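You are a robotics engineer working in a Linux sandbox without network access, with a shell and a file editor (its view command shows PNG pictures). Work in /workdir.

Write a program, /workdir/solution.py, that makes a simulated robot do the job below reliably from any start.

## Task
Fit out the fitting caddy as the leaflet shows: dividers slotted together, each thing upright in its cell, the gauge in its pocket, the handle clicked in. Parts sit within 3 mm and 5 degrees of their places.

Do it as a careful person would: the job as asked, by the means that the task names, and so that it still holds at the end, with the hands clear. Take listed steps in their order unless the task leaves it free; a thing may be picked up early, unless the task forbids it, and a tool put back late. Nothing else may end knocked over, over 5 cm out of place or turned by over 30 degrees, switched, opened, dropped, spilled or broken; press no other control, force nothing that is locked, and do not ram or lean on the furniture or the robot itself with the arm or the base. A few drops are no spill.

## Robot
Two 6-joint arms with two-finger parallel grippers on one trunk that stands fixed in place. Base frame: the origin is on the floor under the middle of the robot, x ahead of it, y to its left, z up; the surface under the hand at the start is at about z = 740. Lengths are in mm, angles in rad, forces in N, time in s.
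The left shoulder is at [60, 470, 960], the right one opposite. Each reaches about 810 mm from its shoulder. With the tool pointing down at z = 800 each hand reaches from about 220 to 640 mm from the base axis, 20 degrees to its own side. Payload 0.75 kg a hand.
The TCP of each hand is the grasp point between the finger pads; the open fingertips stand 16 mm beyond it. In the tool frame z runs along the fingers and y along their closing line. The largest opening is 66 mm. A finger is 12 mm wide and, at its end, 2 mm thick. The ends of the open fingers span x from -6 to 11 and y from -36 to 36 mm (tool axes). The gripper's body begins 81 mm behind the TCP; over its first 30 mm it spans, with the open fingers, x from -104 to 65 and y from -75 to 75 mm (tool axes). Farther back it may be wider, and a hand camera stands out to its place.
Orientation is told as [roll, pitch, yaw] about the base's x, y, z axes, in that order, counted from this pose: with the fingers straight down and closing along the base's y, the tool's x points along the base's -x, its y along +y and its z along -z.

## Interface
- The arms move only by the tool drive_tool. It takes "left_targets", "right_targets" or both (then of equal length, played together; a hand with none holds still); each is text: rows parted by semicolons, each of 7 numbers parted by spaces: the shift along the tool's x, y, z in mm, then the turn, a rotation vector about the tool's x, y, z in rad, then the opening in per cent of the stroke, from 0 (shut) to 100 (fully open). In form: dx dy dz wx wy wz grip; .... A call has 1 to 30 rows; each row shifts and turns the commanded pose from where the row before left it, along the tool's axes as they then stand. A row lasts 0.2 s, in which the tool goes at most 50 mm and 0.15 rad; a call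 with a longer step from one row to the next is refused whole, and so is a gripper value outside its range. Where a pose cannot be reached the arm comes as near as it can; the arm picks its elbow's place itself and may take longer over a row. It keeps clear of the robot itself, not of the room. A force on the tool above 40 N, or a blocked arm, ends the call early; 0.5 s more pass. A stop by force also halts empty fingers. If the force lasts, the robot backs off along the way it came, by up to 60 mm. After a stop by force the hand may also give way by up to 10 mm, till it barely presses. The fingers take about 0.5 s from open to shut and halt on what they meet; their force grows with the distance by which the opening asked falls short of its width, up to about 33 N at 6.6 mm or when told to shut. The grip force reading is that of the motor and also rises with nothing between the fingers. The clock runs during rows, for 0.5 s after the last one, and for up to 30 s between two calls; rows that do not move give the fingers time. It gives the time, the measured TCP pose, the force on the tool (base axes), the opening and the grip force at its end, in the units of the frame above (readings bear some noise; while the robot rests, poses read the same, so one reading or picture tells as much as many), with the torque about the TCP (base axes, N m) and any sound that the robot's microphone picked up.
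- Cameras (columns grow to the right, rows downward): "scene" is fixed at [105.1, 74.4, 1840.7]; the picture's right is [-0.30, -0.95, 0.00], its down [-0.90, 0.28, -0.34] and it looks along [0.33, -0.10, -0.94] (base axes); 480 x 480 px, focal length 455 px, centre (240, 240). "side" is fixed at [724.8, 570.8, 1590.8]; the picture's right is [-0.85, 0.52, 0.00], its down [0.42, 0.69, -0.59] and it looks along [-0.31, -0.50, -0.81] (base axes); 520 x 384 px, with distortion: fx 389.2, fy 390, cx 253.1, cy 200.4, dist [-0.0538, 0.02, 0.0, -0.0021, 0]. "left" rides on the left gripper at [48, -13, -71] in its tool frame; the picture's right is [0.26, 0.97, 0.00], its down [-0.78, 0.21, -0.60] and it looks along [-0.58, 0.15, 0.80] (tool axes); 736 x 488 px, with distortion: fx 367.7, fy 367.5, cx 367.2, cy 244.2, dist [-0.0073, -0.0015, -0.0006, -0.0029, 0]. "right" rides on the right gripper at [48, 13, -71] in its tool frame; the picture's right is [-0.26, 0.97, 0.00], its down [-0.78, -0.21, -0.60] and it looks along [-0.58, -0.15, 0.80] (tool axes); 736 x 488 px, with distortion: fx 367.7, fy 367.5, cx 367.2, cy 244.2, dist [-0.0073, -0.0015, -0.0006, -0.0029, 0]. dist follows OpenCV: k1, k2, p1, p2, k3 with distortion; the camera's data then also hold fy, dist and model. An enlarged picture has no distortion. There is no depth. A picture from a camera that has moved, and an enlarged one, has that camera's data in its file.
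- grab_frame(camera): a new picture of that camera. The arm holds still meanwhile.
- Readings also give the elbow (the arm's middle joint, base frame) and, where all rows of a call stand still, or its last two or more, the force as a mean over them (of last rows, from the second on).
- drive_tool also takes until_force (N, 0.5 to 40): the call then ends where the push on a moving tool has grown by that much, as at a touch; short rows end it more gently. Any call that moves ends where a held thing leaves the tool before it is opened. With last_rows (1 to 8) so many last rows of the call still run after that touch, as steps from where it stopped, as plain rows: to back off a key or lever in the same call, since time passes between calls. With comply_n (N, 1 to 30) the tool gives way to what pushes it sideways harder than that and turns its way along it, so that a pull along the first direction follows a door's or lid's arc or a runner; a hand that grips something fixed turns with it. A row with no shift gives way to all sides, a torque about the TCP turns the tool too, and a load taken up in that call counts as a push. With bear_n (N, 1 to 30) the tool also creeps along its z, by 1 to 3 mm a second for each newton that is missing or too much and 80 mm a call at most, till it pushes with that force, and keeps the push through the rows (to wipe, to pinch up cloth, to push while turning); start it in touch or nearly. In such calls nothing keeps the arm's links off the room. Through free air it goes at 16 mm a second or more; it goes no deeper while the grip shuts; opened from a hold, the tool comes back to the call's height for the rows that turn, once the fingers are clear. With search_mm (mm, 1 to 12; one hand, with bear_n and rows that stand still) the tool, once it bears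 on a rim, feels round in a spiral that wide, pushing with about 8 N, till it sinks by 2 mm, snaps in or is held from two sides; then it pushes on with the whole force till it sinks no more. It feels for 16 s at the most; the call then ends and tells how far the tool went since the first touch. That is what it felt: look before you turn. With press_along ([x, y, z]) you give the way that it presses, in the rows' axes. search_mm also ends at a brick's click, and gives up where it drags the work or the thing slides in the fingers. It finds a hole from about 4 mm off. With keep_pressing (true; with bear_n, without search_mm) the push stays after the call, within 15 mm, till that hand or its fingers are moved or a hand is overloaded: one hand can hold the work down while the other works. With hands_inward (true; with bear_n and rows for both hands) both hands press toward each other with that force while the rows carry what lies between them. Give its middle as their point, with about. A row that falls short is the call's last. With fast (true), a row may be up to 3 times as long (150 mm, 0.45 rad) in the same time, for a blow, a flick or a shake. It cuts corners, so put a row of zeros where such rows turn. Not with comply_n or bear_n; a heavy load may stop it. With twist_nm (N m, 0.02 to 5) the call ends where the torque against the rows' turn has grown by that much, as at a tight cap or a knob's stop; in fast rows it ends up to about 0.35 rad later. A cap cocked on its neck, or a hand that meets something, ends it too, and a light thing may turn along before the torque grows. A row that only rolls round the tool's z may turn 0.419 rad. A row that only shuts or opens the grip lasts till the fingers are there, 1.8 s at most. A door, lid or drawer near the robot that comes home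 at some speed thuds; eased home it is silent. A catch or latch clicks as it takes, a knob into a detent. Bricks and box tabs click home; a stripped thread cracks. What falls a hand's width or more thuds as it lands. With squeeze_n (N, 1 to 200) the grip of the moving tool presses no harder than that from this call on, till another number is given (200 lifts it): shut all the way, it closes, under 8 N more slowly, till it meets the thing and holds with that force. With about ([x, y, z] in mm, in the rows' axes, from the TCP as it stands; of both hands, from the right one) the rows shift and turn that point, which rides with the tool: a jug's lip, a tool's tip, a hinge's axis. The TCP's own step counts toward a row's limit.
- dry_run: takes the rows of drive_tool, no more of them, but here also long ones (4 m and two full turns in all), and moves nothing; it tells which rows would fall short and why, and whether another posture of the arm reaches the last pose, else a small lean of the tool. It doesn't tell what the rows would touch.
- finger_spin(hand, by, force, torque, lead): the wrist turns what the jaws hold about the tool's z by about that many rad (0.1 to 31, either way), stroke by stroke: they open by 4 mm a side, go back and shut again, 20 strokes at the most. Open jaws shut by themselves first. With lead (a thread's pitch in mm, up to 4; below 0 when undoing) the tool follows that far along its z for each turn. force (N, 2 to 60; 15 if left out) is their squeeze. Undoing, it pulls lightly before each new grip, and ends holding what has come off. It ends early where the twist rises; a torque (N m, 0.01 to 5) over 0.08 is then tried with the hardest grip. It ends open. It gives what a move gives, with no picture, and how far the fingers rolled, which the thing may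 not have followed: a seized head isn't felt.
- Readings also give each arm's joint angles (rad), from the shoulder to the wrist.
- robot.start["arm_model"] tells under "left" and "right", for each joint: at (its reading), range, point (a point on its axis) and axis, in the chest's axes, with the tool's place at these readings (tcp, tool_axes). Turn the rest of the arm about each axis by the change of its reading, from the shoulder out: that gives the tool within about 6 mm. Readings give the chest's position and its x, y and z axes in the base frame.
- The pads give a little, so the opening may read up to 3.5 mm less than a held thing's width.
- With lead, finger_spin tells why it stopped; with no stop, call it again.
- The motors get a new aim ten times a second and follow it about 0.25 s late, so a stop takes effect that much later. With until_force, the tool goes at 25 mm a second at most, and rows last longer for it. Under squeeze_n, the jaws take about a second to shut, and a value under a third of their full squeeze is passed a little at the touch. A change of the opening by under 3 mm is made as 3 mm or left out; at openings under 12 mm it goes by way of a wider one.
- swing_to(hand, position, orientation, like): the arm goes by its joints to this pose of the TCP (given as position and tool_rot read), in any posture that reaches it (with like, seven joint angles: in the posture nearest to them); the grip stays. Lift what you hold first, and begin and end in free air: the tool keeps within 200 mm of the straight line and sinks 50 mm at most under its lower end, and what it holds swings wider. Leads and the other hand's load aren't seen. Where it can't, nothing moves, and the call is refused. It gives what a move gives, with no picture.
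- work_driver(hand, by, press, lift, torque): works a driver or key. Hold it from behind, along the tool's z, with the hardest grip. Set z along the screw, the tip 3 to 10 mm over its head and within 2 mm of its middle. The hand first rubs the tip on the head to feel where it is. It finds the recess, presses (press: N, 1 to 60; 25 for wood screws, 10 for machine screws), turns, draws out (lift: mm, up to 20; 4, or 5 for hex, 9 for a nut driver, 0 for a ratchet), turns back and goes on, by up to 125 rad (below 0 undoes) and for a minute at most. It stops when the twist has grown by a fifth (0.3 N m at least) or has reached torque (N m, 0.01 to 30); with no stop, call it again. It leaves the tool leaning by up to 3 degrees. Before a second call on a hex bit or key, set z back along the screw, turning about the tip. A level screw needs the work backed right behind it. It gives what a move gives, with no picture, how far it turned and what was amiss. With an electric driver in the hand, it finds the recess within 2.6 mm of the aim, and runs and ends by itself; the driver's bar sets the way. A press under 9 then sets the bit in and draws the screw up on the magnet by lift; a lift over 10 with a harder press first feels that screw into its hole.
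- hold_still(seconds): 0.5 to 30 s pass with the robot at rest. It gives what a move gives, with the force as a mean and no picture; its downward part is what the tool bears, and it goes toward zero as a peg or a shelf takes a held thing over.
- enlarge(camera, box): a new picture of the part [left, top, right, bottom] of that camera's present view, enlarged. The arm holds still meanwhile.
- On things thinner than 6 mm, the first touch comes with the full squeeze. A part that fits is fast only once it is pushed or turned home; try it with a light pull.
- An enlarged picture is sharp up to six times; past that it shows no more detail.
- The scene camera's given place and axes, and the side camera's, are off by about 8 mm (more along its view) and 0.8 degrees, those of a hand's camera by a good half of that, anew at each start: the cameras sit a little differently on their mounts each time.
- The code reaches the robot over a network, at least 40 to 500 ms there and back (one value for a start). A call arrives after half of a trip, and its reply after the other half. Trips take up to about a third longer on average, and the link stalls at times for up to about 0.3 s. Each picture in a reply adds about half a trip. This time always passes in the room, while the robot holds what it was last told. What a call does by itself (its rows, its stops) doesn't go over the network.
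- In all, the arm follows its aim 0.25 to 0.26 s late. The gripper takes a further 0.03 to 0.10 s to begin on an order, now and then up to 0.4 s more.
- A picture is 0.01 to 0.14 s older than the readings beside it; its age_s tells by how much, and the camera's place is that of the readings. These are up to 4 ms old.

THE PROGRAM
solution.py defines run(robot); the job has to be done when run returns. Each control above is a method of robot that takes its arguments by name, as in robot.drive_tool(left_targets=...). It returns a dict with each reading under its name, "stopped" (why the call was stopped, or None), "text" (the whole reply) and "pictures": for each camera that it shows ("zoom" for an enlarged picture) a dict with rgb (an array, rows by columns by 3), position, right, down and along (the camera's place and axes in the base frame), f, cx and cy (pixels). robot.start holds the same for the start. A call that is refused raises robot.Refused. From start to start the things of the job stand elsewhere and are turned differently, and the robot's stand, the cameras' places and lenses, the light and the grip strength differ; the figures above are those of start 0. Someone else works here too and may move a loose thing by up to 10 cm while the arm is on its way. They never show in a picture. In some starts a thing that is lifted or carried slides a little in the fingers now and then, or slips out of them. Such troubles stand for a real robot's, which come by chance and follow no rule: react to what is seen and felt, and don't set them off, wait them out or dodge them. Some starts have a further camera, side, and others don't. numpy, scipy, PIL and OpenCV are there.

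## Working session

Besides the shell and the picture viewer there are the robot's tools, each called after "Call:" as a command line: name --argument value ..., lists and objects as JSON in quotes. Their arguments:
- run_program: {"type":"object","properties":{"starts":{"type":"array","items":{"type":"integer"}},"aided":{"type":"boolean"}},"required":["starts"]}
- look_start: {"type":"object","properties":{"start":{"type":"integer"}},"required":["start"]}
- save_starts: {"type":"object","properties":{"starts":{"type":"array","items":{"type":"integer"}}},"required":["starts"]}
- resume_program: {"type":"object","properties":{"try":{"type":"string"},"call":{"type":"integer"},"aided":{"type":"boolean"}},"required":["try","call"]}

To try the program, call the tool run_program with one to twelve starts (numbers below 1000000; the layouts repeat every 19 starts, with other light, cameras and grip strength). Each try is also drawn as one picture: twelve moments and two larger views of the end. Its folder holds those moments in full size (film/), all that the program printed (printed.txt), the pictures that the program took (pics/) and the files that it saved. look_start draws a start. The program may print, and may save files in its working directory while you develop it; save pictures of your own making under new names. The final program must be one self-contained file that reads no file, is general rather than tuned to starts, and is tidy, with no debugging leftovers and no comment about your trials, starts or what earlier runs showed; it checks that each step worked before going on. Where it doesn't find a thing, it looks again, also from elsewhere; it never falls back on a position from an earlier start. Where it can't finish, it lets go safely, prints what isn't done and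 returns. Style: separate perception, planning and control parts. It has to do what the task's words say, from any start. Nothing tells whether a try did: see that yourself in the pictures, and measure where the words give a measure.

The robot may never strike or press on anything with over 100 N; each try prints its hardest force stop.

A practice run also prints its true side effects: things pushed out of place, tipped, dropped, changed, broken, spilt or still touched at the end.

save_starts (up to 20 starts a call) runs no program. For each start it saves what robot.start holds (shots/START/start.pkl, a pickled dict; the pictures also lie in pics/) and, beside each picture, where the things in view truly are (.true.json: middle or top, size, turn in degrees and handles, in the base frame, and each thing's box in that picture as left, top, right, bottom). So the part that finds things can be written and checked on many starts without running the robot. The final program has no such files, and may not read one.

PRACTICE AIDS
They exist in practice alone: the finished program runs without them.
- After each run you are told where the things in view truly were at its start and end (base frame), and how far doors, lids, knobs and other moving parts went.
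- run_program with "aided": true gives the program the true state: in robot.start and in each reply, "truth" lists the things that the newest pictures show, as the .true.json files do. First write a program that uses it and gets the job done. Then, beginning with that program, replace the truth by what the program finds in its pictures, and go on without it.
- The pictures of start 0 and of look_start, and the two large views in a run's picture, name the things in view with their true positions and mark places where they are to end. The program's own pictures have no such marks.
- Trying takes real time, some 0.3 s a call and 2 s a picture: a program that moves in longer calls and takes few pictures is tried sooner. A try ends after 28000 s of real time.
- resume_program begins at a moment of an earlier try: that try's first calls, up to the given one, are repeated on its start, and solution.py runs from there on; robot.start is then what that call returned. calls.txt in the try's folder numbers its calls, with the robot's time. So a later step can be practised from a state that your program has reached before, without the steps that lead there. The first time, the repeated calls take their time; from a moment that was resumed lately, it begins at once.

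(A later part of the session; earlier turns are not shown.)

```bash
cd /workdir; cat lib/eyes.py lib/plan.py
```

```text
from arm import *

# ======================================================================================
# Perception 3: keeping track of the parts and the hands.
# ======================================================================================

PLATFORM = Body('platform', [box((-300, 180), (-640, 640), (700, 833), 'robot', drawn=False)])
TILES = [(x, y) for x in (370, 640) for y in (-450, -150, 150, 450)]
SURE = 0.3                              # the least credit at which a part counts as seen


class Eyes:
    def __init__(self, link, kit, arms):
        self.link, self.kit, self.arms = link, kit, arms
        pictures = link.reading['pictures']
        self.overhead = Frame(camera_pose(pictures['scene']))
        cameras = {'scene': self.overhead, **{arm.name: arm.camera for arm in arms}}
        self.lenses = {name: View(pictures[name], frame) for name, frame in cameras.items()}
        self.robot = [PLATFORM] + [body for arm in arms for body in (arm.hand, arm.limbs)]
        self.known = []

    def view(self, camera, points=None):
        """A new picture, enlarged on the points if there are any, with the robot masked."""
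        lens, box = self.lenses[camera], None
        if points is not None:
            pixels = lens.project(points)
            size = lens.size * np.clip((np.ptp(pixels, axis=0) / lens.size).max(), 1 / 6, 1)
            corner = np.clip((pixels.min(0) + pixels.max(0) - size) / 2, 0, lens.size - size)
            box = [int(value) for value in (*corner, *(corner + size))]
        view = View(self.link.picture(camera, box), lens.parent)
        if camera == 'scene':
            view.hide(self.robot, 0.012 * view.focal[0])
        else:
            view.hide([lens.parent.parent], 0.015 * view.focal[0])
        return view

    def family(self, root):
        return [root] + [part for part in self.known if part.parent is root]

    def standing(self):
        """The parts that rest on the table."""
        return [part for part in self.known if part.parent is None]

    def forget(self, root):
        self.known = [part for part in self.known if root not in part.chain()]

    def missing(self):
        return [part for part in self.kit.parts if part.parent is None and part not in self.known]

    def overhead_views(self):
        square = 205 * np.array([X, Y, -X, -Y])
        return [self.view('scene')] + [self.view('scene', square + [x, y, TABLE]) for x, y in TILES]

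    def find(self, views, toppled=False):
        """Search the views for the parts that are missing."""
        for root in self.missing():
            bodies = [root] + [part for part in self.kit.steps if part.parent is root]
            if search(bodies, views, self.known, root.rests if toppled else root.rests[:1]) > SURE:
                self.known += bodies

    def confirm(self, views, least_sight=0.2):
        """Follow small shifts of what stands on the table, and forget what has visibly gone."""
        for root in self.standing():
            chosen, bodies = sharpest(views, apply(root.T, root.centre), 1 + (root.radius > 60)), self.family(root)
            fit = Fit(chosen, bodies, self.known, {root: spread(3, 8 if root.radius < 60 else 1.5)[:, FLAT]})
            sure = credit(fit.explore().refine(), bodies, np.nan, least_sight)
            if not sure > SURE:
                fit.undo()
            if sure < 0.75 * SURE:
                self.forget(root)

    def glance(self):
        """Whether the loose things, as far as they are in sight from above, are still where they were."""
        things = [part for part in self.standing() if part in self.kit.things]
        if things:
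            view = self.view('scene', np.vstack([corners(part, 15) for part in things]))
            for thing in things:
                fit = Fit([view], [thing], self.known, {thing: spread(2.5, 3)[:, FLAT]}).refine((3.0, 1.5))
                sure = credit(fit, [thing], 1.0, 0.7)
                fit.undo()
                if sure < 0.6 * SURE:
                    return False
        return True

    def level_overhead(self, views):
        """Correct the overhead camera's height and tilt by the sizes and heights of the parts."""
        free = {part: spread(30, 5)[:, FLAT] for part in self.standing()}
        free[self.overhead] = spread(15, 0.8)[:, 2:5]
        return Fit(views[1:], self.known, self.known, free).refine((2.5, 2.0, 1.1))

    def calibrate(self, arm):
        """Find how the camera sits on the hand, by the edges of the fingers."""
        view = View(self.link.picture(arm.name), arm.camera)
        return Fit([view], [arm.hand], [arm.hand], {arm.camera: spread(4, 0.25)}).explore().refine()

    def locate(self, arm, view, freedom):
        return Fit([view], self.known, self.known + self.robot, {arm.hand: freedom}).explore().refine()

    def register(self):
        """Find both hands in the overhead camera's map, and shift the map into the robot's frame."""
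        fits = [self.locate(arm, self.view(arm.name), spread(14, 2.5)) for arm in self.arms]
        offset = np.mean([arm.read[:3, 3] - arm.hand.p for arm in self.arms], axis=0) * (X + Y)
        for frame in self.standing() + [self.overhead] + [arm.hand for arm in self.arms]:
            frame.T = shift(*offset) @ frame.T
        for arm, fit in zip(self.arms, fits):
            arm.sighted(fit.doubt(arm.hand))

    def look(self, arm, part, observer, freedom):
        """See where the arm's hand and the part truly are, through its own camera and that of
        an observer. `freedom` is how far the part may be from where it is believed to be.
        Tell whether it was seen; if not, nothing is learnt."""
        watchers = [arm] + [observer] * (observer is not None)
        views = [self.view(arm.name)]
        if observer:
            views.append(self.view(observer.name, np.vstack([corners(body, 15) for body in (part, self.kit.caddy)])))
        others = [body for body in self.known if part not in body.chain()]
        free = {body: spread(1.5, 0.4 if body.radius > 60 else 3)[:, FLAT] for body in others
                if body.parent is None and any(view.faces(body) for view in views)}
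        free.update({watcher.hand: np.linalg.cholesky(watcher.doubt) for watcher in watchers})
        free[part] = freedom
        fit, best = Fit(views, self.known, self.known + self.robot, free), (0, None)
        for width in (1.0, 2.5):
            fit.undo()
            for watcher, view in zip(watchers, views):
                fit.explore([watcher.hand], [view], others if arm.held is part else self.known, width)
            fit.explore([part], views, self.family(part), width).refine()
            support = min(fit.support(part)[0], fit.support()[0])
            best = max(best, (support, fit.state), key=lambda trial: trial[0])
            if support > SURE + 0.1:
                break
        self.fit = fit
        if best[0] < SURE:
            fit.undo()
            return False
        if best[1] is not fit.state:
            fit.adopt(best[1])
            fit.refine((1.1,))
        for watcher in watchers:
            watcher.sighted(fit.doubt(watcher.hand))
        return True

    def inspect(self, watchers):
        """Measure all that is in the caddy through these hands' cameras; tell what wasn't seen there."""
        caddy, inside = self.kit.caddy, self.family(self.kit.caddy)[1:]
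        views = [self.view(arm.name, corners(caddy, 70)) for arm in watchers]
        free = {arm.hand: np.linalg.cholesky(arm.doubt) for arm in watchers}
        free.update({part: freedom_at_rest(part) for part in [caddy] + inside})
        fit = Fit(views, [caddy] + inside, self.known + self.robot, free)
        for arm, view in zip(watchers, views):
            fit.explore([arm.hand], [view], width=1.5)
        for part in inside:
            fit.explore([part], targets=[part], width=1.5)
        self.fit = fit.refine()
        return [part for part in inside if fit.support(part)[0] < 0.7 * SURE]


def freedom_at_rest(part):
    """How far a part may have shifted while it stood on the table, in a cell or in a slot."""
    if part.radius < 60 or part.parent is None:
        return spread(2, 2 if part.radius < 60 else 0.5)[:, FLAT]
    if part.parent.name == 'caddy':
        return spread([0.6, 0.5, 1], [1, 0.5, 0.3], part.T[:3, :3])
    return spread([1.5, 0.6, 0.3], [1.5, 0.2, 0.3], part.T[:3, :3])


def corners(part, margin=0.0):
    """The corners of the box around a part."""
    spans = [(-part.length / 2 - margin, part.length / 2 + margin), (-part.width / 2 - margin, part.width / 2 + margin),
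             (0, part.height + margin)]
    return apply(part.T, list(itertools.product(*spans)))
from eyes import *

# ======================================================================================
# Planning: room for the hand, grips, routes, and where the other hand watches from.
# ======================================================================================

PADS = np.array([3.5, 0, 9])            # where the fingers bear on a thing, in the tool's frame
LEANS = np.array([0, 12, -12, 21, -21, 28, 35, 41]) * DEG
RIGHTING_LEANS = np.array([35, 45, 55]) * DEG       # for a thing that lies on its side
LEAFLET = np.array([-np.sin(60 * DEG), 0, np.cos(60 * DEG)])    # the normal of its leaning face
CRUISING_ROOM = 36.0                    # the soft arms stray this far at the most while they travel
HANDING_OVER = 3.0                      # what it costs to pass a thing on to the other arm

# `start` and `goal` are the twins of the part's poses for which the grip holds.
Transfer = collections.namedtuple('Transfer', 'cost arm grip start goal')


def along_edges(points, spacing):
    """Points on all lines between these points."""
    return np.vstack([np.linspace(a, b, int(norm(b - a) / spacing) + 2) for a, b in itertools.combinations(points, 2)])


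@functools.lru_cache(maxsize=None)
def hand_points(gap, side):
    """Points on the hand, and the room that each should keep for what isn't known of its turn."""
    clouds = [along_edges(solid.points, 4 if solid.material == 'finger' else 16) for solid in hand_solids(gap, side)]
    points = np.vstack(clouds)
    points = points[np.unique((points / 2.5).round(), axis=0, return_index=True)[1]]
    return points, 0.05 * np.maximum(-points[:, 2], 0)


def leaning(yaw, lean, point=(0, 0, 0)):
    """The hand with its pads at the point, turned by the yaw, its fingers leaning toward +x."""
    R = turn(Z * yaw) @ turn(-Y * lean) @ DOWN
    return pose(R, point - R @ PADS)


def twins(part, T):
    """The poses in which the part looks as it does at T."""
    return [T @ upright(0, 0, 0, yaw) for yaw in np.arange(0, 2 * np.pi - 0.01, part.period or 15 * DEG)]


class Planner:
    def __init__(self, kit, eyes):
        self.kit, self.eyes, self.arms = kit, eyes, eyes.arms
        self.table = None                   # an outline within which there surely is table

    def other(self, arm):
        return self.arms[1 - self.arms.index(arm)]

    def obstacles(self, arm, without=None):
        return [part for part in self.eyes.known if part is not without and arm.hand not in part.chain()] + [PLATFORM]

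    def room(self, points, margins, bodies, reach, limit=25.0):
        """The least distance of the points from the bodies, the table and the leaflet, which may
        stand just behind the handle's stand or behind x = reach."""
        foot = np.array([max(reach + 35, self.kit.stand.p[0] + 60), 0, TABLE])
        behind = np.maximum((points - foot) @ LEAFLET, points[:, 2] - 1015)
        least = min(limit, (np.minimum(points[:, 2] - TABLE, behind) - margins).min())
        low, high = points.min(0), points.max(0)
        for body in bodies:
            centre = apply(body.T, body.centre)
            if norm(centre - np.clip(centre, low, high)) > body.radius + least + 8:
                continue
            near = norm(points - centre, axis=1) < body.radius + least + margins
            if isinstance(body, Part):
                near &= points[:, 2] < corners(body)[:, 2].max() + least + margins
            if near.any():
                least = min(least, (body.distance(points[near]) - margins[near]).min())
        return least

    def hand_room(self, arm, T, gap, bodies, reach, limit=25.0):
        points, margins = hand_points(round(gap), arm.side)
        return self.room(apply(T, points), margins, bodies, reach, limit)

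    def pose_cost(self, arm, T, gap, bodies):
        """How awkward it is to have the hand there; infinite where it can't be."""
        if arm.kinematics.ease(arm.kinematics.inverse(T)) < -0.05:
            return np.inf
        q = arm.joints_for(T)
        ease = min(arm.kinematics.ease(q), arm.kinematics.ease(arm.joints_for(shift(0, 0, 50) @ T)) + 0.03)
        room = self.hand_room(arm, T, gap, bodies, T[0, 3], 12.0) if ease > 0.05 else -1
        if room < 0:
            return np.inf
        return (max(0.3 - ease, 0) / 0.12) ** 2 + (4 / (room + 1)) ** 2 + 0.3 * q[FOREARM] ** 2 + 0.12 * q[ROLL] ** 2

    def opening(self, arm, part, T, play):
        """How wide the fingers may stand around the part, with the hand at T."""
        bodies = self.obstacles(arm, part)
        gaps = np.minimum(part.width + np.linspace(play, 5, 7), STROKE)
        return next((gap for gap in gaps if self.hand_room(arm, T, gap, bodies, T[0, 3]) > 1.5), gaps[-1])

    def nearest_place(self, arm, part):
        """The twin of the held part's place that the hand gets to most easily."""
        bodies, caddy = self.obstacles(arm), self.kit.caddy
        return min(twins(part, part.place), key=lambda place: (
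            self.pose_cost(arm, caddy.T @ place @ inv(part.local), part.width + part.play[1], bodies),
            norm(rotvec((inv(part.T) @ caddy.T @ place)[:3, :3]))))

    def grips(self, part, start):
        """Poses of the hand in the part's frame, each with its cost."""
        if tilt_of(start) > 1:
            return [(abs(lean - 45 * DEG), leaning(0, lean, (0, 0, min(part.grip_height, 0.62 * part.height))))
                    for lean in RIGHTING_LEANS]
        return [((np.hypot(lean, roll) / (25 * DEG)) ** 2 + abs(x) / 40,
                 pose(turn(X * roll), (x, 0, part.grip_height)) @ leaning(0, lean))
                for lean in LEANS for x in part.grip_places for roll in part.grip_rolls]

    def transfer(self, arm, part, start, goal, bound=np.inf):
        """The best way, if any costs less than the bound, for this arm to bring the part from the
        start to the goal (None: only to take hold of it)."""
        bodies, best = self.obstacles(arm, part), Transfer(bound, None, None, None, None)
        stops = [(start, part.play[part.parent is self.kit.caddy])] + [(goal, part.play[1])] * (goal is not None)
        for cost, grip in sorted(self.grips(part, start), key=lambda option: option[0]):
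            ends = [None, None]
            for k, (T, play) in reversed(list(enumerate(stops))):
                if cost < best.cost:
                    extra, ends[k] = min(((self.pose_cost(arm, twin @ grip, part.width + play, bodies), twin)
                                          for twin in twins(part, T)), key=lambda option: option[0])
                    cost += extra
            if cost < best.cost:
                best = Transfer(cost, arm, grip, *ends)
        return best

    def cheapest(self, part, start, goal, bound=np.inf):
        best = Transfer(bound, None, None, None, None)
        for arm in sorted(self.arms, key=lambda arm: norm(arm.kinematics.shoulder - start[:3, 3])):
            best = min(best, self.transfer(arm, part, start, goal, best.cost), key=lambda way: way.cost)
        return best

    def next_transfer(self, part):
        """Straight to the part's place (True), or to a spot on the table where it is taken anew (False)."""
        goal = self.kit.caddy.T @ part.place
        upright_now = tilt_of(part.T) < 1
        best = self.cheapest(part, part.T, goal) if upright_now else Transfer(np.inf, None, None, None, None)
        direct = True
        if part in self.kit.things and best.cost > HANDING_OVER + 2:
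            for spot in self.free_spots(part)[:3 if np.isfinite(best.cost) else 6]:
                second = self.cheapest(part, spot, goal, best.cost - HANDING_OVER)
                if second.arm:
                    first = self.cheapest(part, part.T, spot, best.cost - HANDING_OVER - second.cost)
                    if first.arm:
                        best, direct = first._replace(cost=first.cost + second.cost + HANDING_OVER), False
        return best, direct

    def rack_slide(self, plate):
        """How far the rack has to slide along itself, toward the robot, to bring the plate well within reach."""
        rack, best = self.kit.rack, (np.inf, 0)
        home, others = rack.T, [body for body in self.obstacles(self.arms[0]) if rack not in body.chain()]
        for distance in np.array([0, 25, 45, 65, 90]) * -np.sign(home[0, 1]):
            rack.T = home @ shift(0, distance, 0)
            outline = np.vstack([along_edges(corners(part), 15) for part in self.eyes.family(rack)[1:]])
            if distance and min(body.distance(outline).min() for body in others) < 6:
                break
            cost = self.cheapest(plate, plate.T, self.kit.caddy.T @ plate.place).cost
            best = min(best, (cost + (abs(distance) / 30 + 2) * (distance != 0), distance))
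            if best[0] < abs(distance) / 30 + 3:
                break
        rack.T = home
        return best[1]

    def free_spots(self, part):
        """Poses on the table with room around them, first those that both arms reach best."""
        grid = np.array(list(itertools.product(range(240, 560, 15), range(-300, 300, 15), [TABLE + 4])), float)
        room = np.min([body.distance(grid) for body in self.obstacles(self.arms[0], part)], axis=0)
        edges = self.table.equations
        on_table = (grid[:, :2] @ edges[:, :2].T + edges[:, 2]).max(1) < -15
        reach = np.max([norm(grid - arm.kinematics.shoulder, axis=1) for arm in self.arms], axis=0)
        cost, spots = np.where(on_table & (room > 36), reach - 1.2 * np.minimum(room, 60), np.inf), []
        while np.isfinite(cost.min()) and len(spots) < 6:
            x, y, _ = point = grid[cost.argmin()]
            spots += [upright(x, y, TABLE, yaw_of(self.kit.caddy.T))]
            cost[norm(grid - point, axis=1) < 40] = np.inf
        return spots

    def route(self, arm, goal):
        """Legs of joint angles that take the hand, and what it holds, clear of everything to the goal."""
        kinematics, other = arm.kinematics, self.other(arm)
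        points, margins = hand_points(round(max(arm.gap, arm.opening)), arm.side)
        if arm.held:
            cloud = apply(inv(arm.hand.T), along_edges(corners(arm.held), 15))
            points, margins = np.vstack([points, cloud]), np.r_[margins, 0.04 * norm(cloud, axis=1)]
        ends = [arm.q, goal]
        errors = [arm.error.predict(q)[0] for q in ends]
        reach = max(kinematics.forward(q)[0, 3] for q in ends)
        bodies, best = self.obstacles(arm), (-np.inf, None)

        def room(q, share):
            T = nudged(kinematics.forward(q), errors[0] + share * (errors[1] - errors[0]))
            return min(self.room(apply(T, points), margins, bodies, reach, CRUISING_ROOM), self.apart(arm, q, T, (other.hand, other.limbs)) - 5)

        low = min(kinematics.forward(q)[2, 3] for q in ends)
        for lift, tuck in itertools.product((0, 25, 50, 80, 120, 170, 240), (0, 120)):
            raised = [[lifted(kinematics, q, z) for z in np.linspace(0, max(low + lift - kinematics.forward(q)[2, 3], 0), 6)]
                      for q in ends]
            way = blend(kinematics, raised[0][-1], raised[1][-1], tuck)
            if min(kinematics.ease(q) for q in raised[0] + raised[1] + way) < min(0, *map(kinematics.ease, ends)) - 1e-6:
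                continue
            least = min(room(q, k / len(way)) for k, q in enumerate(way))
            if least > best[0] + 2:
                best = (least, [leg for leg in (raised[0], way, raised[1][::-1]) if abs(leg[0] - leg[-1]).max() > 1e-3])
            if least > CRUISING_ROOM - 2:
                break
        return best[1] if best[0] > 12 else None

    def apart(self, arm, q, T, bodies):
        """The distance between the arm, at these joints with its hand at T, and the other arm's bodies."""
        elbow, wrist = arm.kinematics.links(q)[1][[ELBOW, WRIST]]
        points = np.vstack([apply(T, hand_points(STROKE, arm.side)[0][::12]), np.linspace(elbow, wrist, 8)])
        margins = np.r_[np.zeros(len(points) - 8), np.full(8, 45)]
        return min((body.distance(points) - margins).min() for body in bodies)

    def aimed(self, arm, target, azimuth, elevation, distance):
        """Joint angles at which the arm's camera sees the target between its open fingers."""
        mount = arm.camera.local
        ray = turn(Z * azimuth) @ turn(-Y * elevation) @ -X
        R = Rotation.align_vectors([ray, np.cross(Z, ray)], [mount[:3, :3] @ window(arm), Y], [np.inf, 1])[0].as_matrix()
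        return arm.joints_for(pose(R, target - distance * ray - R @ mount[:3, 3]))

    def clear(self, arm, q, other_bodies):
        T = arm.hand_at(q)
        return (arm.kinematics.ease(q) > 0.1 and self.hand_room(arm, T, STROKE, self.obstacles(arm), 0) > 20
                and self.apart(arm, q, T, other_bodies) > 70)

    def overview(self, arm, target):
        """Joint angles for a steep look at the target from the arm's own side, if there are any."""
        other, home = self.other(arm), arm.kinematics.shoulder - target
        for elevation, distance, aside in itertools.product((62, 52, 42), (340, 420), (0, -25, 25)):
            q = self.aimed(arm, target, np.arctan2(home[1], home[0]) + aside * DEG * arm.side, elevation * DEG, distance)
            if self.clear(arm, q, (other.hand, other.limbs)):
                return q
        return None

    def viewpoint(self, observer, part, T):
        """Joint angles from which the observer sees the caddy and the held part well, once that is at T."""
        worker, stages = self.other(observer), []
        for height in (12, 75):
            hand = shift(0, 0, height) @ T @ inv(part.local)
            stages += [Body('hand', worker.hand.solids, hand), Body('arm', worker.limb_solids(worker.joints_for(hand)))]
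        marks = [apply(shift(0, 0, 25) @ T @ inv(part.T), along_edges(corners(part, 1), 25)),
                 along_edges(corners(self.kit.caddy)[1::2], 25)]
        target = (2 * marks[0].mean(0) + marks[1].mean(0)) / 3
        options = [observer.q] + [self.aimed(observer, target, azimuth * DEG * observer.side, elevation * DEG, distance)
                                  for azimuth in range(54, 200, 18) for elevation, distance in ((33, 440), (45, 420), (58, 400))]
        best = (-np.inf, None)
        for q in options:
            hand = Body('hand', hand_solids(STROKE, observer.side), observer.hand_at(q))
            camera = hand.T @ observer.camera.local
            eye, ray = camera[:3, 3], unit(target - camera[:3, 3])
            if ray @ camera[:3, :3] @ window(observer) < 0.96 or norm(eye - target) > 520 or not self.clear(observer, q, stages):
                continue
            seen = [np.mean(cast(stages[:2] + [hand] + hiding, eye, unit(points - eye))[0] > norm(points - eye, axis=1))
                    for points, hiding in zip(marks, (self.obstacles(worker, part), []))]
            across = abs(ray @ T[:3, 1]) if part.radius > 60 else 0.55
            worth = seen[0] + 0.6 * seen[1] - 0.3 * abs(ray[2]) - 0.8 * (across - 0.55) ** 2 + 0.1 * (q is observer.q)
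            best = max(best, (worth, q), key=lambda option: option[0])
        return best[1]


def window(arm):
    """The line of sight between the open fingers, in the camera's frame."""
    return unit([-0.09 * arm.side, 0.12, 1])


def lifted(kinematics, q, height):
    """The joints for the same pose higher up, drawn back as far as the arm's length demands."""
    T, wrist = kinematics.forward(q), kinematics.links(q)[1][WRIST] - kinematics.shoulder
    level = np.sqrt(max(max(norm(wrist), 590) ** 2 - (wrist[2] + height) ** 2, 0))
    back = max(norm(wrist[:2]) - level, 0) * unit(wrist[:2])
    return kinematics.inverse(shift(*-back, height) @ T)


def blend(kinematics, a, b, tuck):
    """From joints a to joints b, starting and stopping gently: the wrist goes straight, or bowed
    toward the shoulder by `tuck`, while its own joints turn evenly."""
    start, end = (kinematics.links(q)[1][WRIST] for q in (a, b))
    inward = unit((kinematics.shoulder - (start + end) / 2) * (X + Y))
    count = int(max(norm(end - start) / 26, abs(b - a).max() / 0.09)) + 2
    way = []
    for share in (1 - np.cos(np.linspace(0, np.pi, count + 1))) / 2:
        wrist = start + share * (end - start) + inward * tuck * 4 * share * (1 - share)
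        way.append(np.r_[kinematics.inverse(pose(DOWN, wrist - kinematics.HAND * Z))[:3], (a + share * (b - a))[3:]])
    return way
```

```bash
cd /workdir; cat lib/job.py lib/dbg.py lib/rec.py lib/dev.py
```

```text
from plan import *

# ======================================================================================
# The job: skills made of looking, planning and moving, and the order in which they are used.
# ======================================================================================

HOVER = 45.0
SCOUTED = [(x, y) for y in (0, 220, 440) for x in (330, 560)]      # on an arm's own side


def misplacement(part, goal):
    """The twist from the nearest twin of the goal to the part, in that twin's axes."""
    local = inv(goal) @ part.T
    yaw = yaw_of(local)
    twin = upright(0, 0, 0, yaw - (wrap(yaw, part.period) if part.period else 0))
    return twist_between(np.eye(4), inv(twin) @ local)


class Skills:
    def __init__(self, robot):
        self.link, self.kit = Link(robot), Kit()
        self.arms = [Arm(self.link, name) for name in ('left', 'right')]
        self.eyes = Eyes(self.link, self.kit, self.arms)
        self.planner = Planner(self.kit, self.eyes)

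    def parking(self, arm):
        return arm.kinematics.inverse(leaning(-0.5 * arm.side, 0, (170, 475 * arm.side, 1120)))

    def park(self, arm):
        if abs(arm.q - self.parking(arm)).max() > 0.1:
            self.travel(arm, self.parking(arm))

    def travel(self, arm, goal):
        other = self.planner.other(arm)
        free = self.planner.apart(arm, goal, arm.hand_at(goal), (other.hand, other.limbs)) > 60
        legs = self.planner.route(arm, goal) if free else None
        if legs is None and not other.held and abs(other.q - self.parking(other)).max() > 0.1:
            way_out = self.planner.route(other, self.parking(other))
            if way_out is not None:
                other.run(way_out)
                legs = self.planner.route(arm, goal)
        if legs is None:
            raise Trouble(f'no free way for the {arm.name} hand')
        arm.run(legs)

    def see(self, arm, part, observer=None, loose=1.0):
        if arm.held is part:
            freedom = spread([1, 0.4, 1], [1, 1.2, 0.7], arm.hand.T[:3, :3], arm.hand.p - part.p)
        else:
            freedom = freedom_at_rest(part)
        if not self.eyes.look(arm, part, observer, loose * freedom):
            raise Trouble(f'the {part.name} is not where it should be')

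    def grasp(self, arm, part, grip):
        """Look at the part from above, put the fingers round it, look again, and shut them."""
        arm.opening = STROKE
        self.travel(arm, arm.joints_for(shift(0, 0, HOVER) @ part.T @ grip))
        self.see(arm, part)
        arm.opening = self.planner.opening(arm, part, part.T @ grip, part.play[0])
        arm.glide(shift(0, 0, 25) @ part.T @ grip)
        if not arm.lower(part.T @ grip):
            raise Trouble(f'the fingers landed on something at the {part.name}')
        for _ in range(3):
            arm.settle(arm.joints_for(part.T @ grip), [PADS], 1.3, 3)
            self.see(arm, part, loose=0.6)
            if norm(apply(arm.hand.T, PADS) - apply(part.T @ grip, PADS)) < 2.2:
                break
        arm.set_opening(0, part.squeeze)
        if not arm.grips(part):
            raise Trouble(f'the fingers did not shut on the {part.name}')

    def take(self, arm, part, grip):
        self.grasp(arm, part, grip)
        part.ride(arm.hand)
        # The fingers have centred the part, and turned it flat between them.
        part.set_local(nudged(inv(grip), twist_between(inv(grip), part.local) * [1, 0, 1, 0, 1, 0]))
        arm.held = part
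        arm.rise(HOVER)

    def let_go(self, arm, support):
        part, arm.held = arm.held, None
        part.ride(support)
        arm.set_opening(self.planner.opening(arm, part, arm.hand.T, 20))

    def slide_rack(self, distance):
        """Slide the rack along itself, by the plate in it that is easiest to reach."""
        rack = self.kit.rack
        way, plate = min(((self.planner.cheapest(plate, plate.T, None), plate) for plate in self.eyes.family(rack)[1:]),
                         key=lambda option: option[0].cost + option[1].p[0] / 100)
        if way.arm is None:
            raise Trouble('the rack is out of reach')
        plate.T, arm = way.start, way.arm
        self.grasp(arm, plate, way.grip)
        rack.ride(arm.hand)
        try:
            arm.glide(shift(*(distance * rack.T[:3, 1] + 1.5 * Z)) @ arm.hand.T, 4.0)
        finally:
            rack.ride(None)
            rack.T = upright(*rack.p[:2], TABLE, yaw_of(rack.T))
        arm.set_opening(plate.width + plate.play[0])
        arm.rise(HOVER)
        self.see(arm, rack, loose=2.0)

    def bring(self, arm, part, T):
        """Carry the held part to T, and have the other hand watch; tell that hand, if it can."""
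        self.travel(arm, arm.joints_for(T @ inv(part.local)))
        observer = self.planner.other(arm)
        view = self.planner.viewpoint(observer, part, shift(0, 0, TABLE + FLOOR - T[2, 3]) @ T)
        if view is None:
            return None
        if view is not observer.q:
            observer.opening = STROKE
            self.travel(observer, view)
        return observer

    def set_down(self, arm, part, support, place):
        """Stand a thing at its place in the caddy, or (with no support) on the table."""
        def goal():
            return support.T @ place if support else place

        def hand_for(height):
            return shift(0, 0, height) @ goal() @ inv(part.local)

        foot = [part.local[:3, 3]]
        observer = self.bring(arm, part, shift(0, 0, 65 if support else 40) @ goal())
        self.see(arm, part, observer, 2.0)
        arm.glide(hand_for(36))
        arm.settle(arm.joints_for(hand_for(36)), foot, 2.0, 2)
        if not arm.lower(hand_for(5)):
            raise Trouble(f'the {part.name} caught on something')
        self.see(arm, part, observer)
        for _ in range(5):
            if support:
                arm.settle(arm.joints_for(hand_for(5)), foot, 0.8, 4)
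            arm.glide(hand_for(-1), 3.0)
            self.see(arm, part, observer)
            miss = misplacement(part, goal())
            if not support or (norm(miss[:2]) < 1.5 and abs(miss[5]) < 2.5 * DEG):
                break
            arm.glide(hand_for(5), 3.0)
        self.let_go(arm, support)
        part.T = upright(*part.p[:2], goal()[2, 3], yaw_of(part.T))
        arm.rise(HOVER)
        self.see(arm, part, observer)

    def slot_in(self, arm, part, place):
        """Put a plate or the handle in by one end first. That end is set in short of its place and
        pushed home, which lines up the other; this sways a little as it comes down on its slot."""
        caddy = self.kit.caddy
        end = np.sign((arm.kinematics.shoulder - caddy.p) @ (caddy.T @ place)[:3, 0])
        tips = np.array([[end * part.tip, 0, 0], [-end * part.tip, 0, 0]])

        def part_at(height, slant, push, sway=0.0):
            tip = tips[0] + [end * push, 0, RIM + height - place[2, 3]]
            return caddy.T @ place @ pose(turn((Y * end * slant + Z * sway) / (2 * part.tip)), tip) @ shift(*-tips[0])

        def hand_for(*stage):
            return part_at(*stage) @ inv(part.local)

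        def measure(loose=1.0):
            """For both ends: how far they are along the slot, beside it, and above the rim."""
            self.see(arm, part, observer, loose)
            return (apply(inv(caddy.T @ place) @ part.T, tips) - tips) * [end, 1, 1] + [0, 0, place[2, 3] - RIM]

        observer = self.bring(arm, part, part_at(40, 9, 0))
        ends = measure(2.0)
        for _ in range(10):
            if ends[:, 2].max() < -2.5:
                break
            if ends[0, 2] < -2.5:
                stages = np.linspace((-5, 9, part.setback), (-11, 2, part.setback), 14)
                sways = 2.0 * np.sin(np.arange(14) * np.pi / 2) * (np.arange(14) < 12)
                arm.trace(between(arm.hand.T, hand_for(*stages[0]), 1.5)
                          + [hand_for(*stage, sway) for stage, sway in zip(stages, sways)])
            else:
                above = (4, 9, -part.setback)
                arm.glide(hand_for(*above))
                for _ in range(3):
                    arm.settle(arm.joints_for(hand_for(*above)), apply(part.local, tips), 0.7)
                    if abs(measure()[:, :2] - [-part.setback, 0]).max() < 1.1:
                        break
                arm.glide(hand_for(-6, 10, -part.setback), 3.0)
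            ends = measure()
        else:
            raise Trouble(f'the {part.name} does not go in')
        arm.lower(hand_for(place[2, 3] - RIM - 1.5, 0, 0))
        measure()
        if part is self.kit.handle:
            self.press(arm, part, measure)
        self.let_go(arm, caddy)
        arm.rise(HOVER)
        self.see(arm, part, observer, 2.0)


class Job(Skills):
    def __init__(self, robot):
        super().__init__(robot)
        self.rack_drawn = 0.0

    def survey(self):
        for arm in self.arms:
            arm.swing(self.parking(arm))
            self.eyes.calibrate(arm)
        views = self.eyes.overhead_views()
        self.eyes.find(views)
        self.eyes.level_overhead(views)
        self.eyes.register()
        if self.eyes.missing():
            self.review()
        self.planner.table = ConvexHull(np.vstack([corners(part)[:, :2] for part in self.eyes.standing()]))

    def review(self):
        """Get the arms out of the way and look at everything anew: from above, and for what is
        still missing then, through the hands' cameras."""
        for arm in self.arms:
            self.park(arm)
        views = self.eyes.overhead_views()
        self.eyes.confirm(views)
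        self.eyes.find(views, toppled=True)
        for arm in self.arms:
            for x, y in SCOUTED:
                view = self.eyes.missing() and self.planner.overview(arm, np.array([x, y * arm.side, TABLE]))
                if len(view if view is not None else ()):
                    arm.opening = STROKE
                    self.travel(arm, view)
                    view = self.eyes.view(arm.name)
                    self.eyes.locate(arm, view, np.linalg.cholesky(arm.doubt))
                    self.eyes.find([view], toppled=True)
            self.park(arm)

    def in_place(self, part):
        if part.parent is not self.kit.caddy or part not in self.eyes.known:
            return False
        miss = misplacement(part, self.kit.caddy.T @ part.place)
        return norm(miss[:3]) < 2.2 and norm(miss[3:]) < 4 * DEG

    def move_part(self, part):
        """One carry: to the part's place, or to a spot from where it gets there better."""
        if part.parent is self.kit.rack:
            distance = self.planner.rack_slide(part)
            if distance:
                self.rack_drawn += distance
                self.slide_rack(distance)
        way, direct = self.planner.next_transfer(part)
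        if way.arm is None:
            raise Trouble(f'the {part.name} is out of reach')
        part.T, place = way.start, inv(self.kit.caddy.T) @ way.goal
        self.take(way.arm, part, way.grip)
        if not direct:
            self.set_down(way.arm, part, None, way.goal)
        else:
            self.place(way.arm, part, place)

    def place(self, arm, part, place):
        if part in self.kit.things:
            self.set_down(arm, part, self.kit.caddy, place)
        else:
            self.slot_in(arm, part, place)

    def recover(self, part):
        """After trouble: get the hands free, and find out where everything is."""
        for arm in self.arms:
            if arm.held and not arm.grips(arm.held):
                self.eyes.forget(arm.held)
                arm.held.ride(None)
                arm.held = None
            if not arm.held and arm.opening < 1:
                arm.set_opening(arm.gap + 10)
            if arm.hand.p[2] < TABLE + 100:
                arm.rise(HOVER)
        self.review()

    def fit_part(self, part):
        for _ in range(6):
            if self.in_place(part):
                return
            try:
                holder = next((arm for arm in self.arms if arm.held is part), None)
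                if holder:
                    self.place(holder, part, self.planner.nearest_place(holder, part))
                elif part not in self.eyes.known:
                    raise Trouble(f'the {part.name} was not found')
                elif not self.eyes.glance():
                    self.review()
                else:
                    self.move_part(part)
            except Trouble as trouble:
                print(f'Trying again: {trouble}.')
                self.recover(part)

    def inspect(self):
        watchers = []
        for arm in self.arms:
            self.park(arm)
        for arm in self.arms:
            view = self.planner.overview(arm, self.kit.caddy.p + 40 * Z)
            if view is not None:
                arm.opening = STROKE
                self.travel(arm, view)
                watchers.append(arm)
        for part in self.eyes.inspect(watchers):
            self.eyes.forget(part)
            part.ride(None)

    def work(self):
        kit = self.kit
        for part in kit.dividers:
            self.fit_part(part)
        if abs(self.rack_drawn) > 30:
            self.slide_rack(-self.rack_drawn)
        for part in kit.things:
            self.fit_part(part)
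        self.inspect()
        for part in kit.steps:
            self.fit_part(part)
        self.inspect()
        for arm in self.arms:
            self.park(arm)
"""Development only."""
import os,sys;os.environ['OMP_NUM_THREADS']='1'
from job import *
from dev import draw,mont,time
import rec,pickle,traceback
S=np.array([1,1,1,57.3,57.3,57.3])
class Dev(Job):
    LIMIT=1800
    KEEP=('rack_drawn',)
    def __init__(s,robot):
        if not isinstance(robot,rec.Replay): robot=rec.Recorder(robot)
        super().__init__(robot);s.robot=robot;s.k=0;s.start_path=os.path.abspath('rec.pkl');os.makedirs('dbg',exist_ok=True);s.direct=True;s.grip=np.eye(4)
        nt=s.planner.next_transfer;pic=s.link.picture;s.pics=[];s.snap=True;s.t0=time.time()
        def picture(*a):
            if time.time()-s.t0>s.LIMIT: raise rec.End('watchdog')
            s.pics=s.pics[-9:]+[pic(*a)];return s.pics[-1]
        s.link.picture=picture
        def next_transfer(part):
            s.way,s.direct=way,direct=nt(part);g=way.grip
            if way.arm: print(part.name,way.arm.name,'direct' if direct else 'HANDOVER','cost %.1f lean %.0f x %.0f'%(way.cost,np.degrees(np.arccos(-g[2,2]))*np.sign(g[0,2]+1e-6),apply(g,PADS)[0]),'cpu %.0f t %.0f'%(time.process_time(),s.link.reading['t']),flush=True)
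            return way,direct
        s.planner.next_transfer=next_transfer
    def shot(s,tag):
        f=s.eyes.fit;s.k+=1
        cv2.imwrite('dbg/%03d.jpg'%s.k,np.hstack([cv2.resize(draw(f,v),(736,488)) for v in f.views]),[cv2.IMWRITE_JPEG_QUALITY,85])
        return '#%d c%d %s'%(s.k,s.robot.n,tag)
    def grasp(s,arm,part,grip): s.grip=grip;super().grasp(arm,part,grip)
    def see(s,arm,part,observer=None,loose=1.0):
        fr=sys._getframe(1);fr=fr.f_back if fr.f_code.co_name=='measure' else fr;tag=fr.f_code.co_name[:5]+str(fr.f_lineno)
        st=s.state();s.pics=[]
        try: super().see(arm,part,observer,loose)
        finally:
            s.debug(tag,arm,part);st.update(k=s.k,tag=tag,args=(arm.name,part.name,observer and observer.name,loose),pics=rec.pack({'pictures':dict(enumerate(s.pics))}),grip=s.grip)
            if s.snap: pickle.dump(st,open('looks.pkl','ab'))
    def debug(s,tag,arm,part):
        f=s.eyes.fit;o=s.shot(tag)+' sup '+'/'.join('%.2f'%f.support(part,v)[0] for v in f.views)+' all '+'/'.join('%.2f'%f.support(None,v)[0] for v in f.views)
        if part.place is None: print(' ',o);return
        goal=s.kit.caddy.T@part.place if s.direct else s.way.goal;P=shift(*apply(s.grip,PADS))
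        e=twist_between(np.eye(4),inv(part.T@s.grip)@arm.hand.T) if tag[:5]=='grasp' else misplacement(part,goal)
        if arm.held: o+=' gap %.1f sl %s'%(arm.gap,(twist_between(inv(s.grip)@P,part.local@P)*S).round(1))
        print(' ',o,(e*S).round(1),flush=True)
    def slide_rack(s,d): print('SLIDE RACK',d);super().slide_rack(d)
    def review(s):
        old={b:b.T for b in s.eyes.known};print('REVIEW c%d'%s.robot.n);super().review()
        for b in s.kit.parts:
            if b not in s.eyes.known: print('   missing',b.name)
            elif b.parent is None and (b not in old or norm(b.p-old[b][:3,3])>4): print('   found',b.name,b.p.round(),'tilt %.0f'%(tilt_of(b.T)/DEG),'moved',round(norm(b.p-old[b][:3,3])) if b in old else '?')
    def inspect(s):
        super().inspect();f=s.eyes.fit;print('INSPECT',s.shot(''),'caddy %.2f'%f.support(s.kit.caddy)[0])
        for p in s.kit.steps:
            if p in f.targets: print('   %-16s %.2f %4.0f'%(p.name,*f.support(p)),(misplacement(p,s.kit.caddy.T@p.place)*S).round(1),'' if s.in_place(p) else 'NOT IN PLACE')
    def fit_part(s,part):
        n=s.robot.n;super().fit_part(part)
        if s.robot.n>n: s.save()
    def press(s,arm,part,measure):
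        for d in (5,10,15,20):
            try: arm.glide(shift(0,0,-d)@arm.hand.T,3.0)
            except Stopped: pass
            print(arm.force,[l for l in s.link.reading.get('text','').splitlines() if not l.startswith(('left','right','chest','t:'))],[k for k in s.link.reading if not k.startswith(('left','right','chest'))]);measure()
    def state(s):
        return dict(parts={b.name:(b.T,b.parent.name if b.parent else None) for b in s.kit.parts},known=[b.name for b in s.eyes.known],overhead=s.eyes.overhead.T,table=s.planner.table,
            arms=[(a.camera.local,a.error.samples,a.friction.scale,a.aim,a.aim_known,a.opening,a.squeeze,a.held.name if a.held else None) for a in s.arms],
            reading={k:v for k,v in s.link.reading.items() if k!='pictures'},start=s.start_path,n=s.robot.n,extra={k:getattr(s,k) for k in s.KEEP})
    def save(s):
        pickle.dump(s.state(),open('state_%d.pkl'%s.robot.n,'wb'));print('  saved at call',s.robot.n)
def resumed(robot,path,cls=None):
    st=pickle.load(open('/workdir/runs/'+path,'rb')) if isinstance(path,str) else path
    J=(cls or Dev)(rec.Replay(st['start']));J.start_path=st['start'];J.link.reading=st['reading']
    if robot: J.robot=J.link.robot=robot if isinstance(robot,rec.Replay) else rec.Recorder(robot)
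    J.robot.n=st['n']
    by={b.name:b for b in J.kit.parts+[a.hand for a in J.arms]}
    for a,(cam,samples,a.friction.scale,a.aim,a.aim_known,a.opening,a.squeeze,held) in zip(J.arms,st['arms']):
        a.camera.local=cam;a.error.samples=samples[:-1];a.error.add(*samples[-1][:3]);a.held=by.get(held);a.refresh()
    for b in J.kit.parts: b.parent=None;b.T=st['parts'][b.name][0]
    for b in J.kit.parts: b.ride(by.get(st['parts'][b.name][1]))
    J.eyes.known=[by[n] for n in st['known']];J.eyes.overhead.T=st['overhead'];J.planner.table=st['table']
    for k,v in st['extra'].items(): setattr(J,k,v)
    return J
"""Development only: records every reply of the robot so that a run can be replayed offline."""
import pickle,cv2,numpy as np,copy,sys
def pack(r):
    r=dict(r)
    r['pictures']={k:{**p,'rgb':cv2.imencode('.png',np.ascontiguousarray(p['rgb']))[1]} for k,p in r.get('pictures',{}).items()}
    return r
def unpack(r):
    r=dict(r);r['pictures']={k:{**p,'rgb':cv2.imdecode(p['rgb'],1)} for k,p in r['pictures'].items()};return r
class Recorder:
    def __init__(s,robot):
        s.r=robot;s.start=robot.start;s.Refused=robot.Refused;s.f=open('rec.pkl','wb');pickle.dump(('start',{},pack(robot.start)),s.f);s.n=0
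    def __getattr__(s,name):
        def call(**kw):
            try: r=getattr(s.r,name)(**kw)
            except s.Refused as e:
                pickle.dump((name,kw,str(e)),s.f);s.f.flush();s.n+=1;raise
            pickle.dump((name,kw,pack(r)),s.f);s.f.flush();s.n+=1
            if r.get('stopped'): print('   STOP',s.n,r['stopped'][:110])
            return r
        return call
def records(path):
    f=open(path,'rb')
    while True:
        try: yield pickle.load(f)
        except EOFError: return
class End(BaseException): pass
class Replay:
    class Refused(Exception): pass
    def __init__(s,path,until=10**9):
        s.it=records(path);s.start=unpack(next(s.it)[2]);s.n=0;s.until=until
    def __getattr__(s,name):
        def call(**kw):
            if s.n>=s.until: raise End('until')
            try: n,k,r=next(s.it)
            except StopIteration: raise End('end of record')
            s.n+=1
            if n!=name or k.get('camera')!=kw.get('camera'): raise End('diverged at %d: %s vs %s'%(s.n,name,n))
            if isinstance(r,str): raise s.Refused(r)
            return unpack(r)
        return call
import sys,pickle,time,glob,json
sys.path.insert(0,'/workdir/tmp')
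from find import *
from mont import mont
np.set_printoptions(precision=2,suppress=True,linewidth=200)
def rpy(r): return turn(Z*r[2])@turn(Y*r[1])@turn(X*r[0])@DOWN
def read_pose(r,h): return pose(rpy(r[h+'_tool_rot']),r[h+'_position'])
def draw(fit,view,scale=1,gamma=0.75):
    im=(255*(view.rgb[...,::-1]/255.)**gamma).astype(np.uint8)
    im[view.hidden>0]//=2
    im=cv2.resize(im,None,fx=scale,fy=scale,interpolation=cv2.INTER_CUBIC)
    for e in fit.edges:
        if e.view is not view: continue
        m=e.match(e.offsets(),1.3)[1]/e.weight
        for u,k in zip(view.project(apply(e.body.T,e.local)),m):
            cv2.circle(im,tuple((((u+.5)*scale-.5)*16).astype(int)),int(16*(1+.2*scale)),(0,255,0) if k>.45 else (0,255,255) if k>.15 else (0,0,255),-1,cv2.LINE_AA,4)
    return im
def shape_step(fits,build,par,keys,sig=2.0,blur=1.5):
    """One Gauss-Newton step on shape parameters. build(par, body) -> solids or None."""
    n=len(keys);H=np.eye(n)/sig**2;g=np.zeros(n)
    for f in fits:
        f.refine((blur,))
        k=len(f.state);A=np.zeros((k+n,k+n));b=np.zeros(k+n);A[:k,:k]=np.eye(k);b[:k]=-f.state
        for e in f.edges:
            J=np.zeros((e.count,k+n));J[:,:k]=f.slopes(e)
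            s0=build(par,e.body)
            if s0 is not None:
                eye=apply(inv(e.body.T),e.view.p)
                def pts(sol):
                    E=np.concatenate([s.segments(eye) for s in sol])
                    return e.view.project(apply(e.body.T,E[e.line,0]+(E[e.line,1]-E[e.line,0])*e.part[:,None])),len(E)
                p0,l0=pts(s0)
                for i,key in enumerate(keys):
                    p1,l1=pts(cached(build,{**par,key:par[key]+1e-3},e.body))
                    if l1==l0: J[:,k+i]=np.clip(((p1-p0)*e.normal).sum(1)/1e-3,-40,40)
            r,w=e.match(e.offsets(),blur);w=w*f.STIFFNESS/blur**2
            A+=(J.T*w)@J;b+=(J.T*w)@r
        S=A[k:,:k]@np.linalg.inv(A[:k,:k]);H+=A[k:,k:]-S@A[:k,k:];g+=b[k:]-S@b[:k]
    d=np.linalg.solve(H,g);sd=np.sqrt(np.diag(np.linalg.inv(H)))
    for key,v in zip(keys,d): par[key]+=v
    for f in fits:
        for b in f.bodies:
            s=build(par,b)
            if s is not None: b.set_solids(s)
    return ' '.join('%s=%.2f(%.2f)'%(k,par[k],s) for k,s in zip(keys,sd))
_c={}
def cached(build,par,body):
    key=(build,tuple(par.items()),body.name)
    if key not in _c: _c[key]=build(par,body)
    return _c[key]
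```

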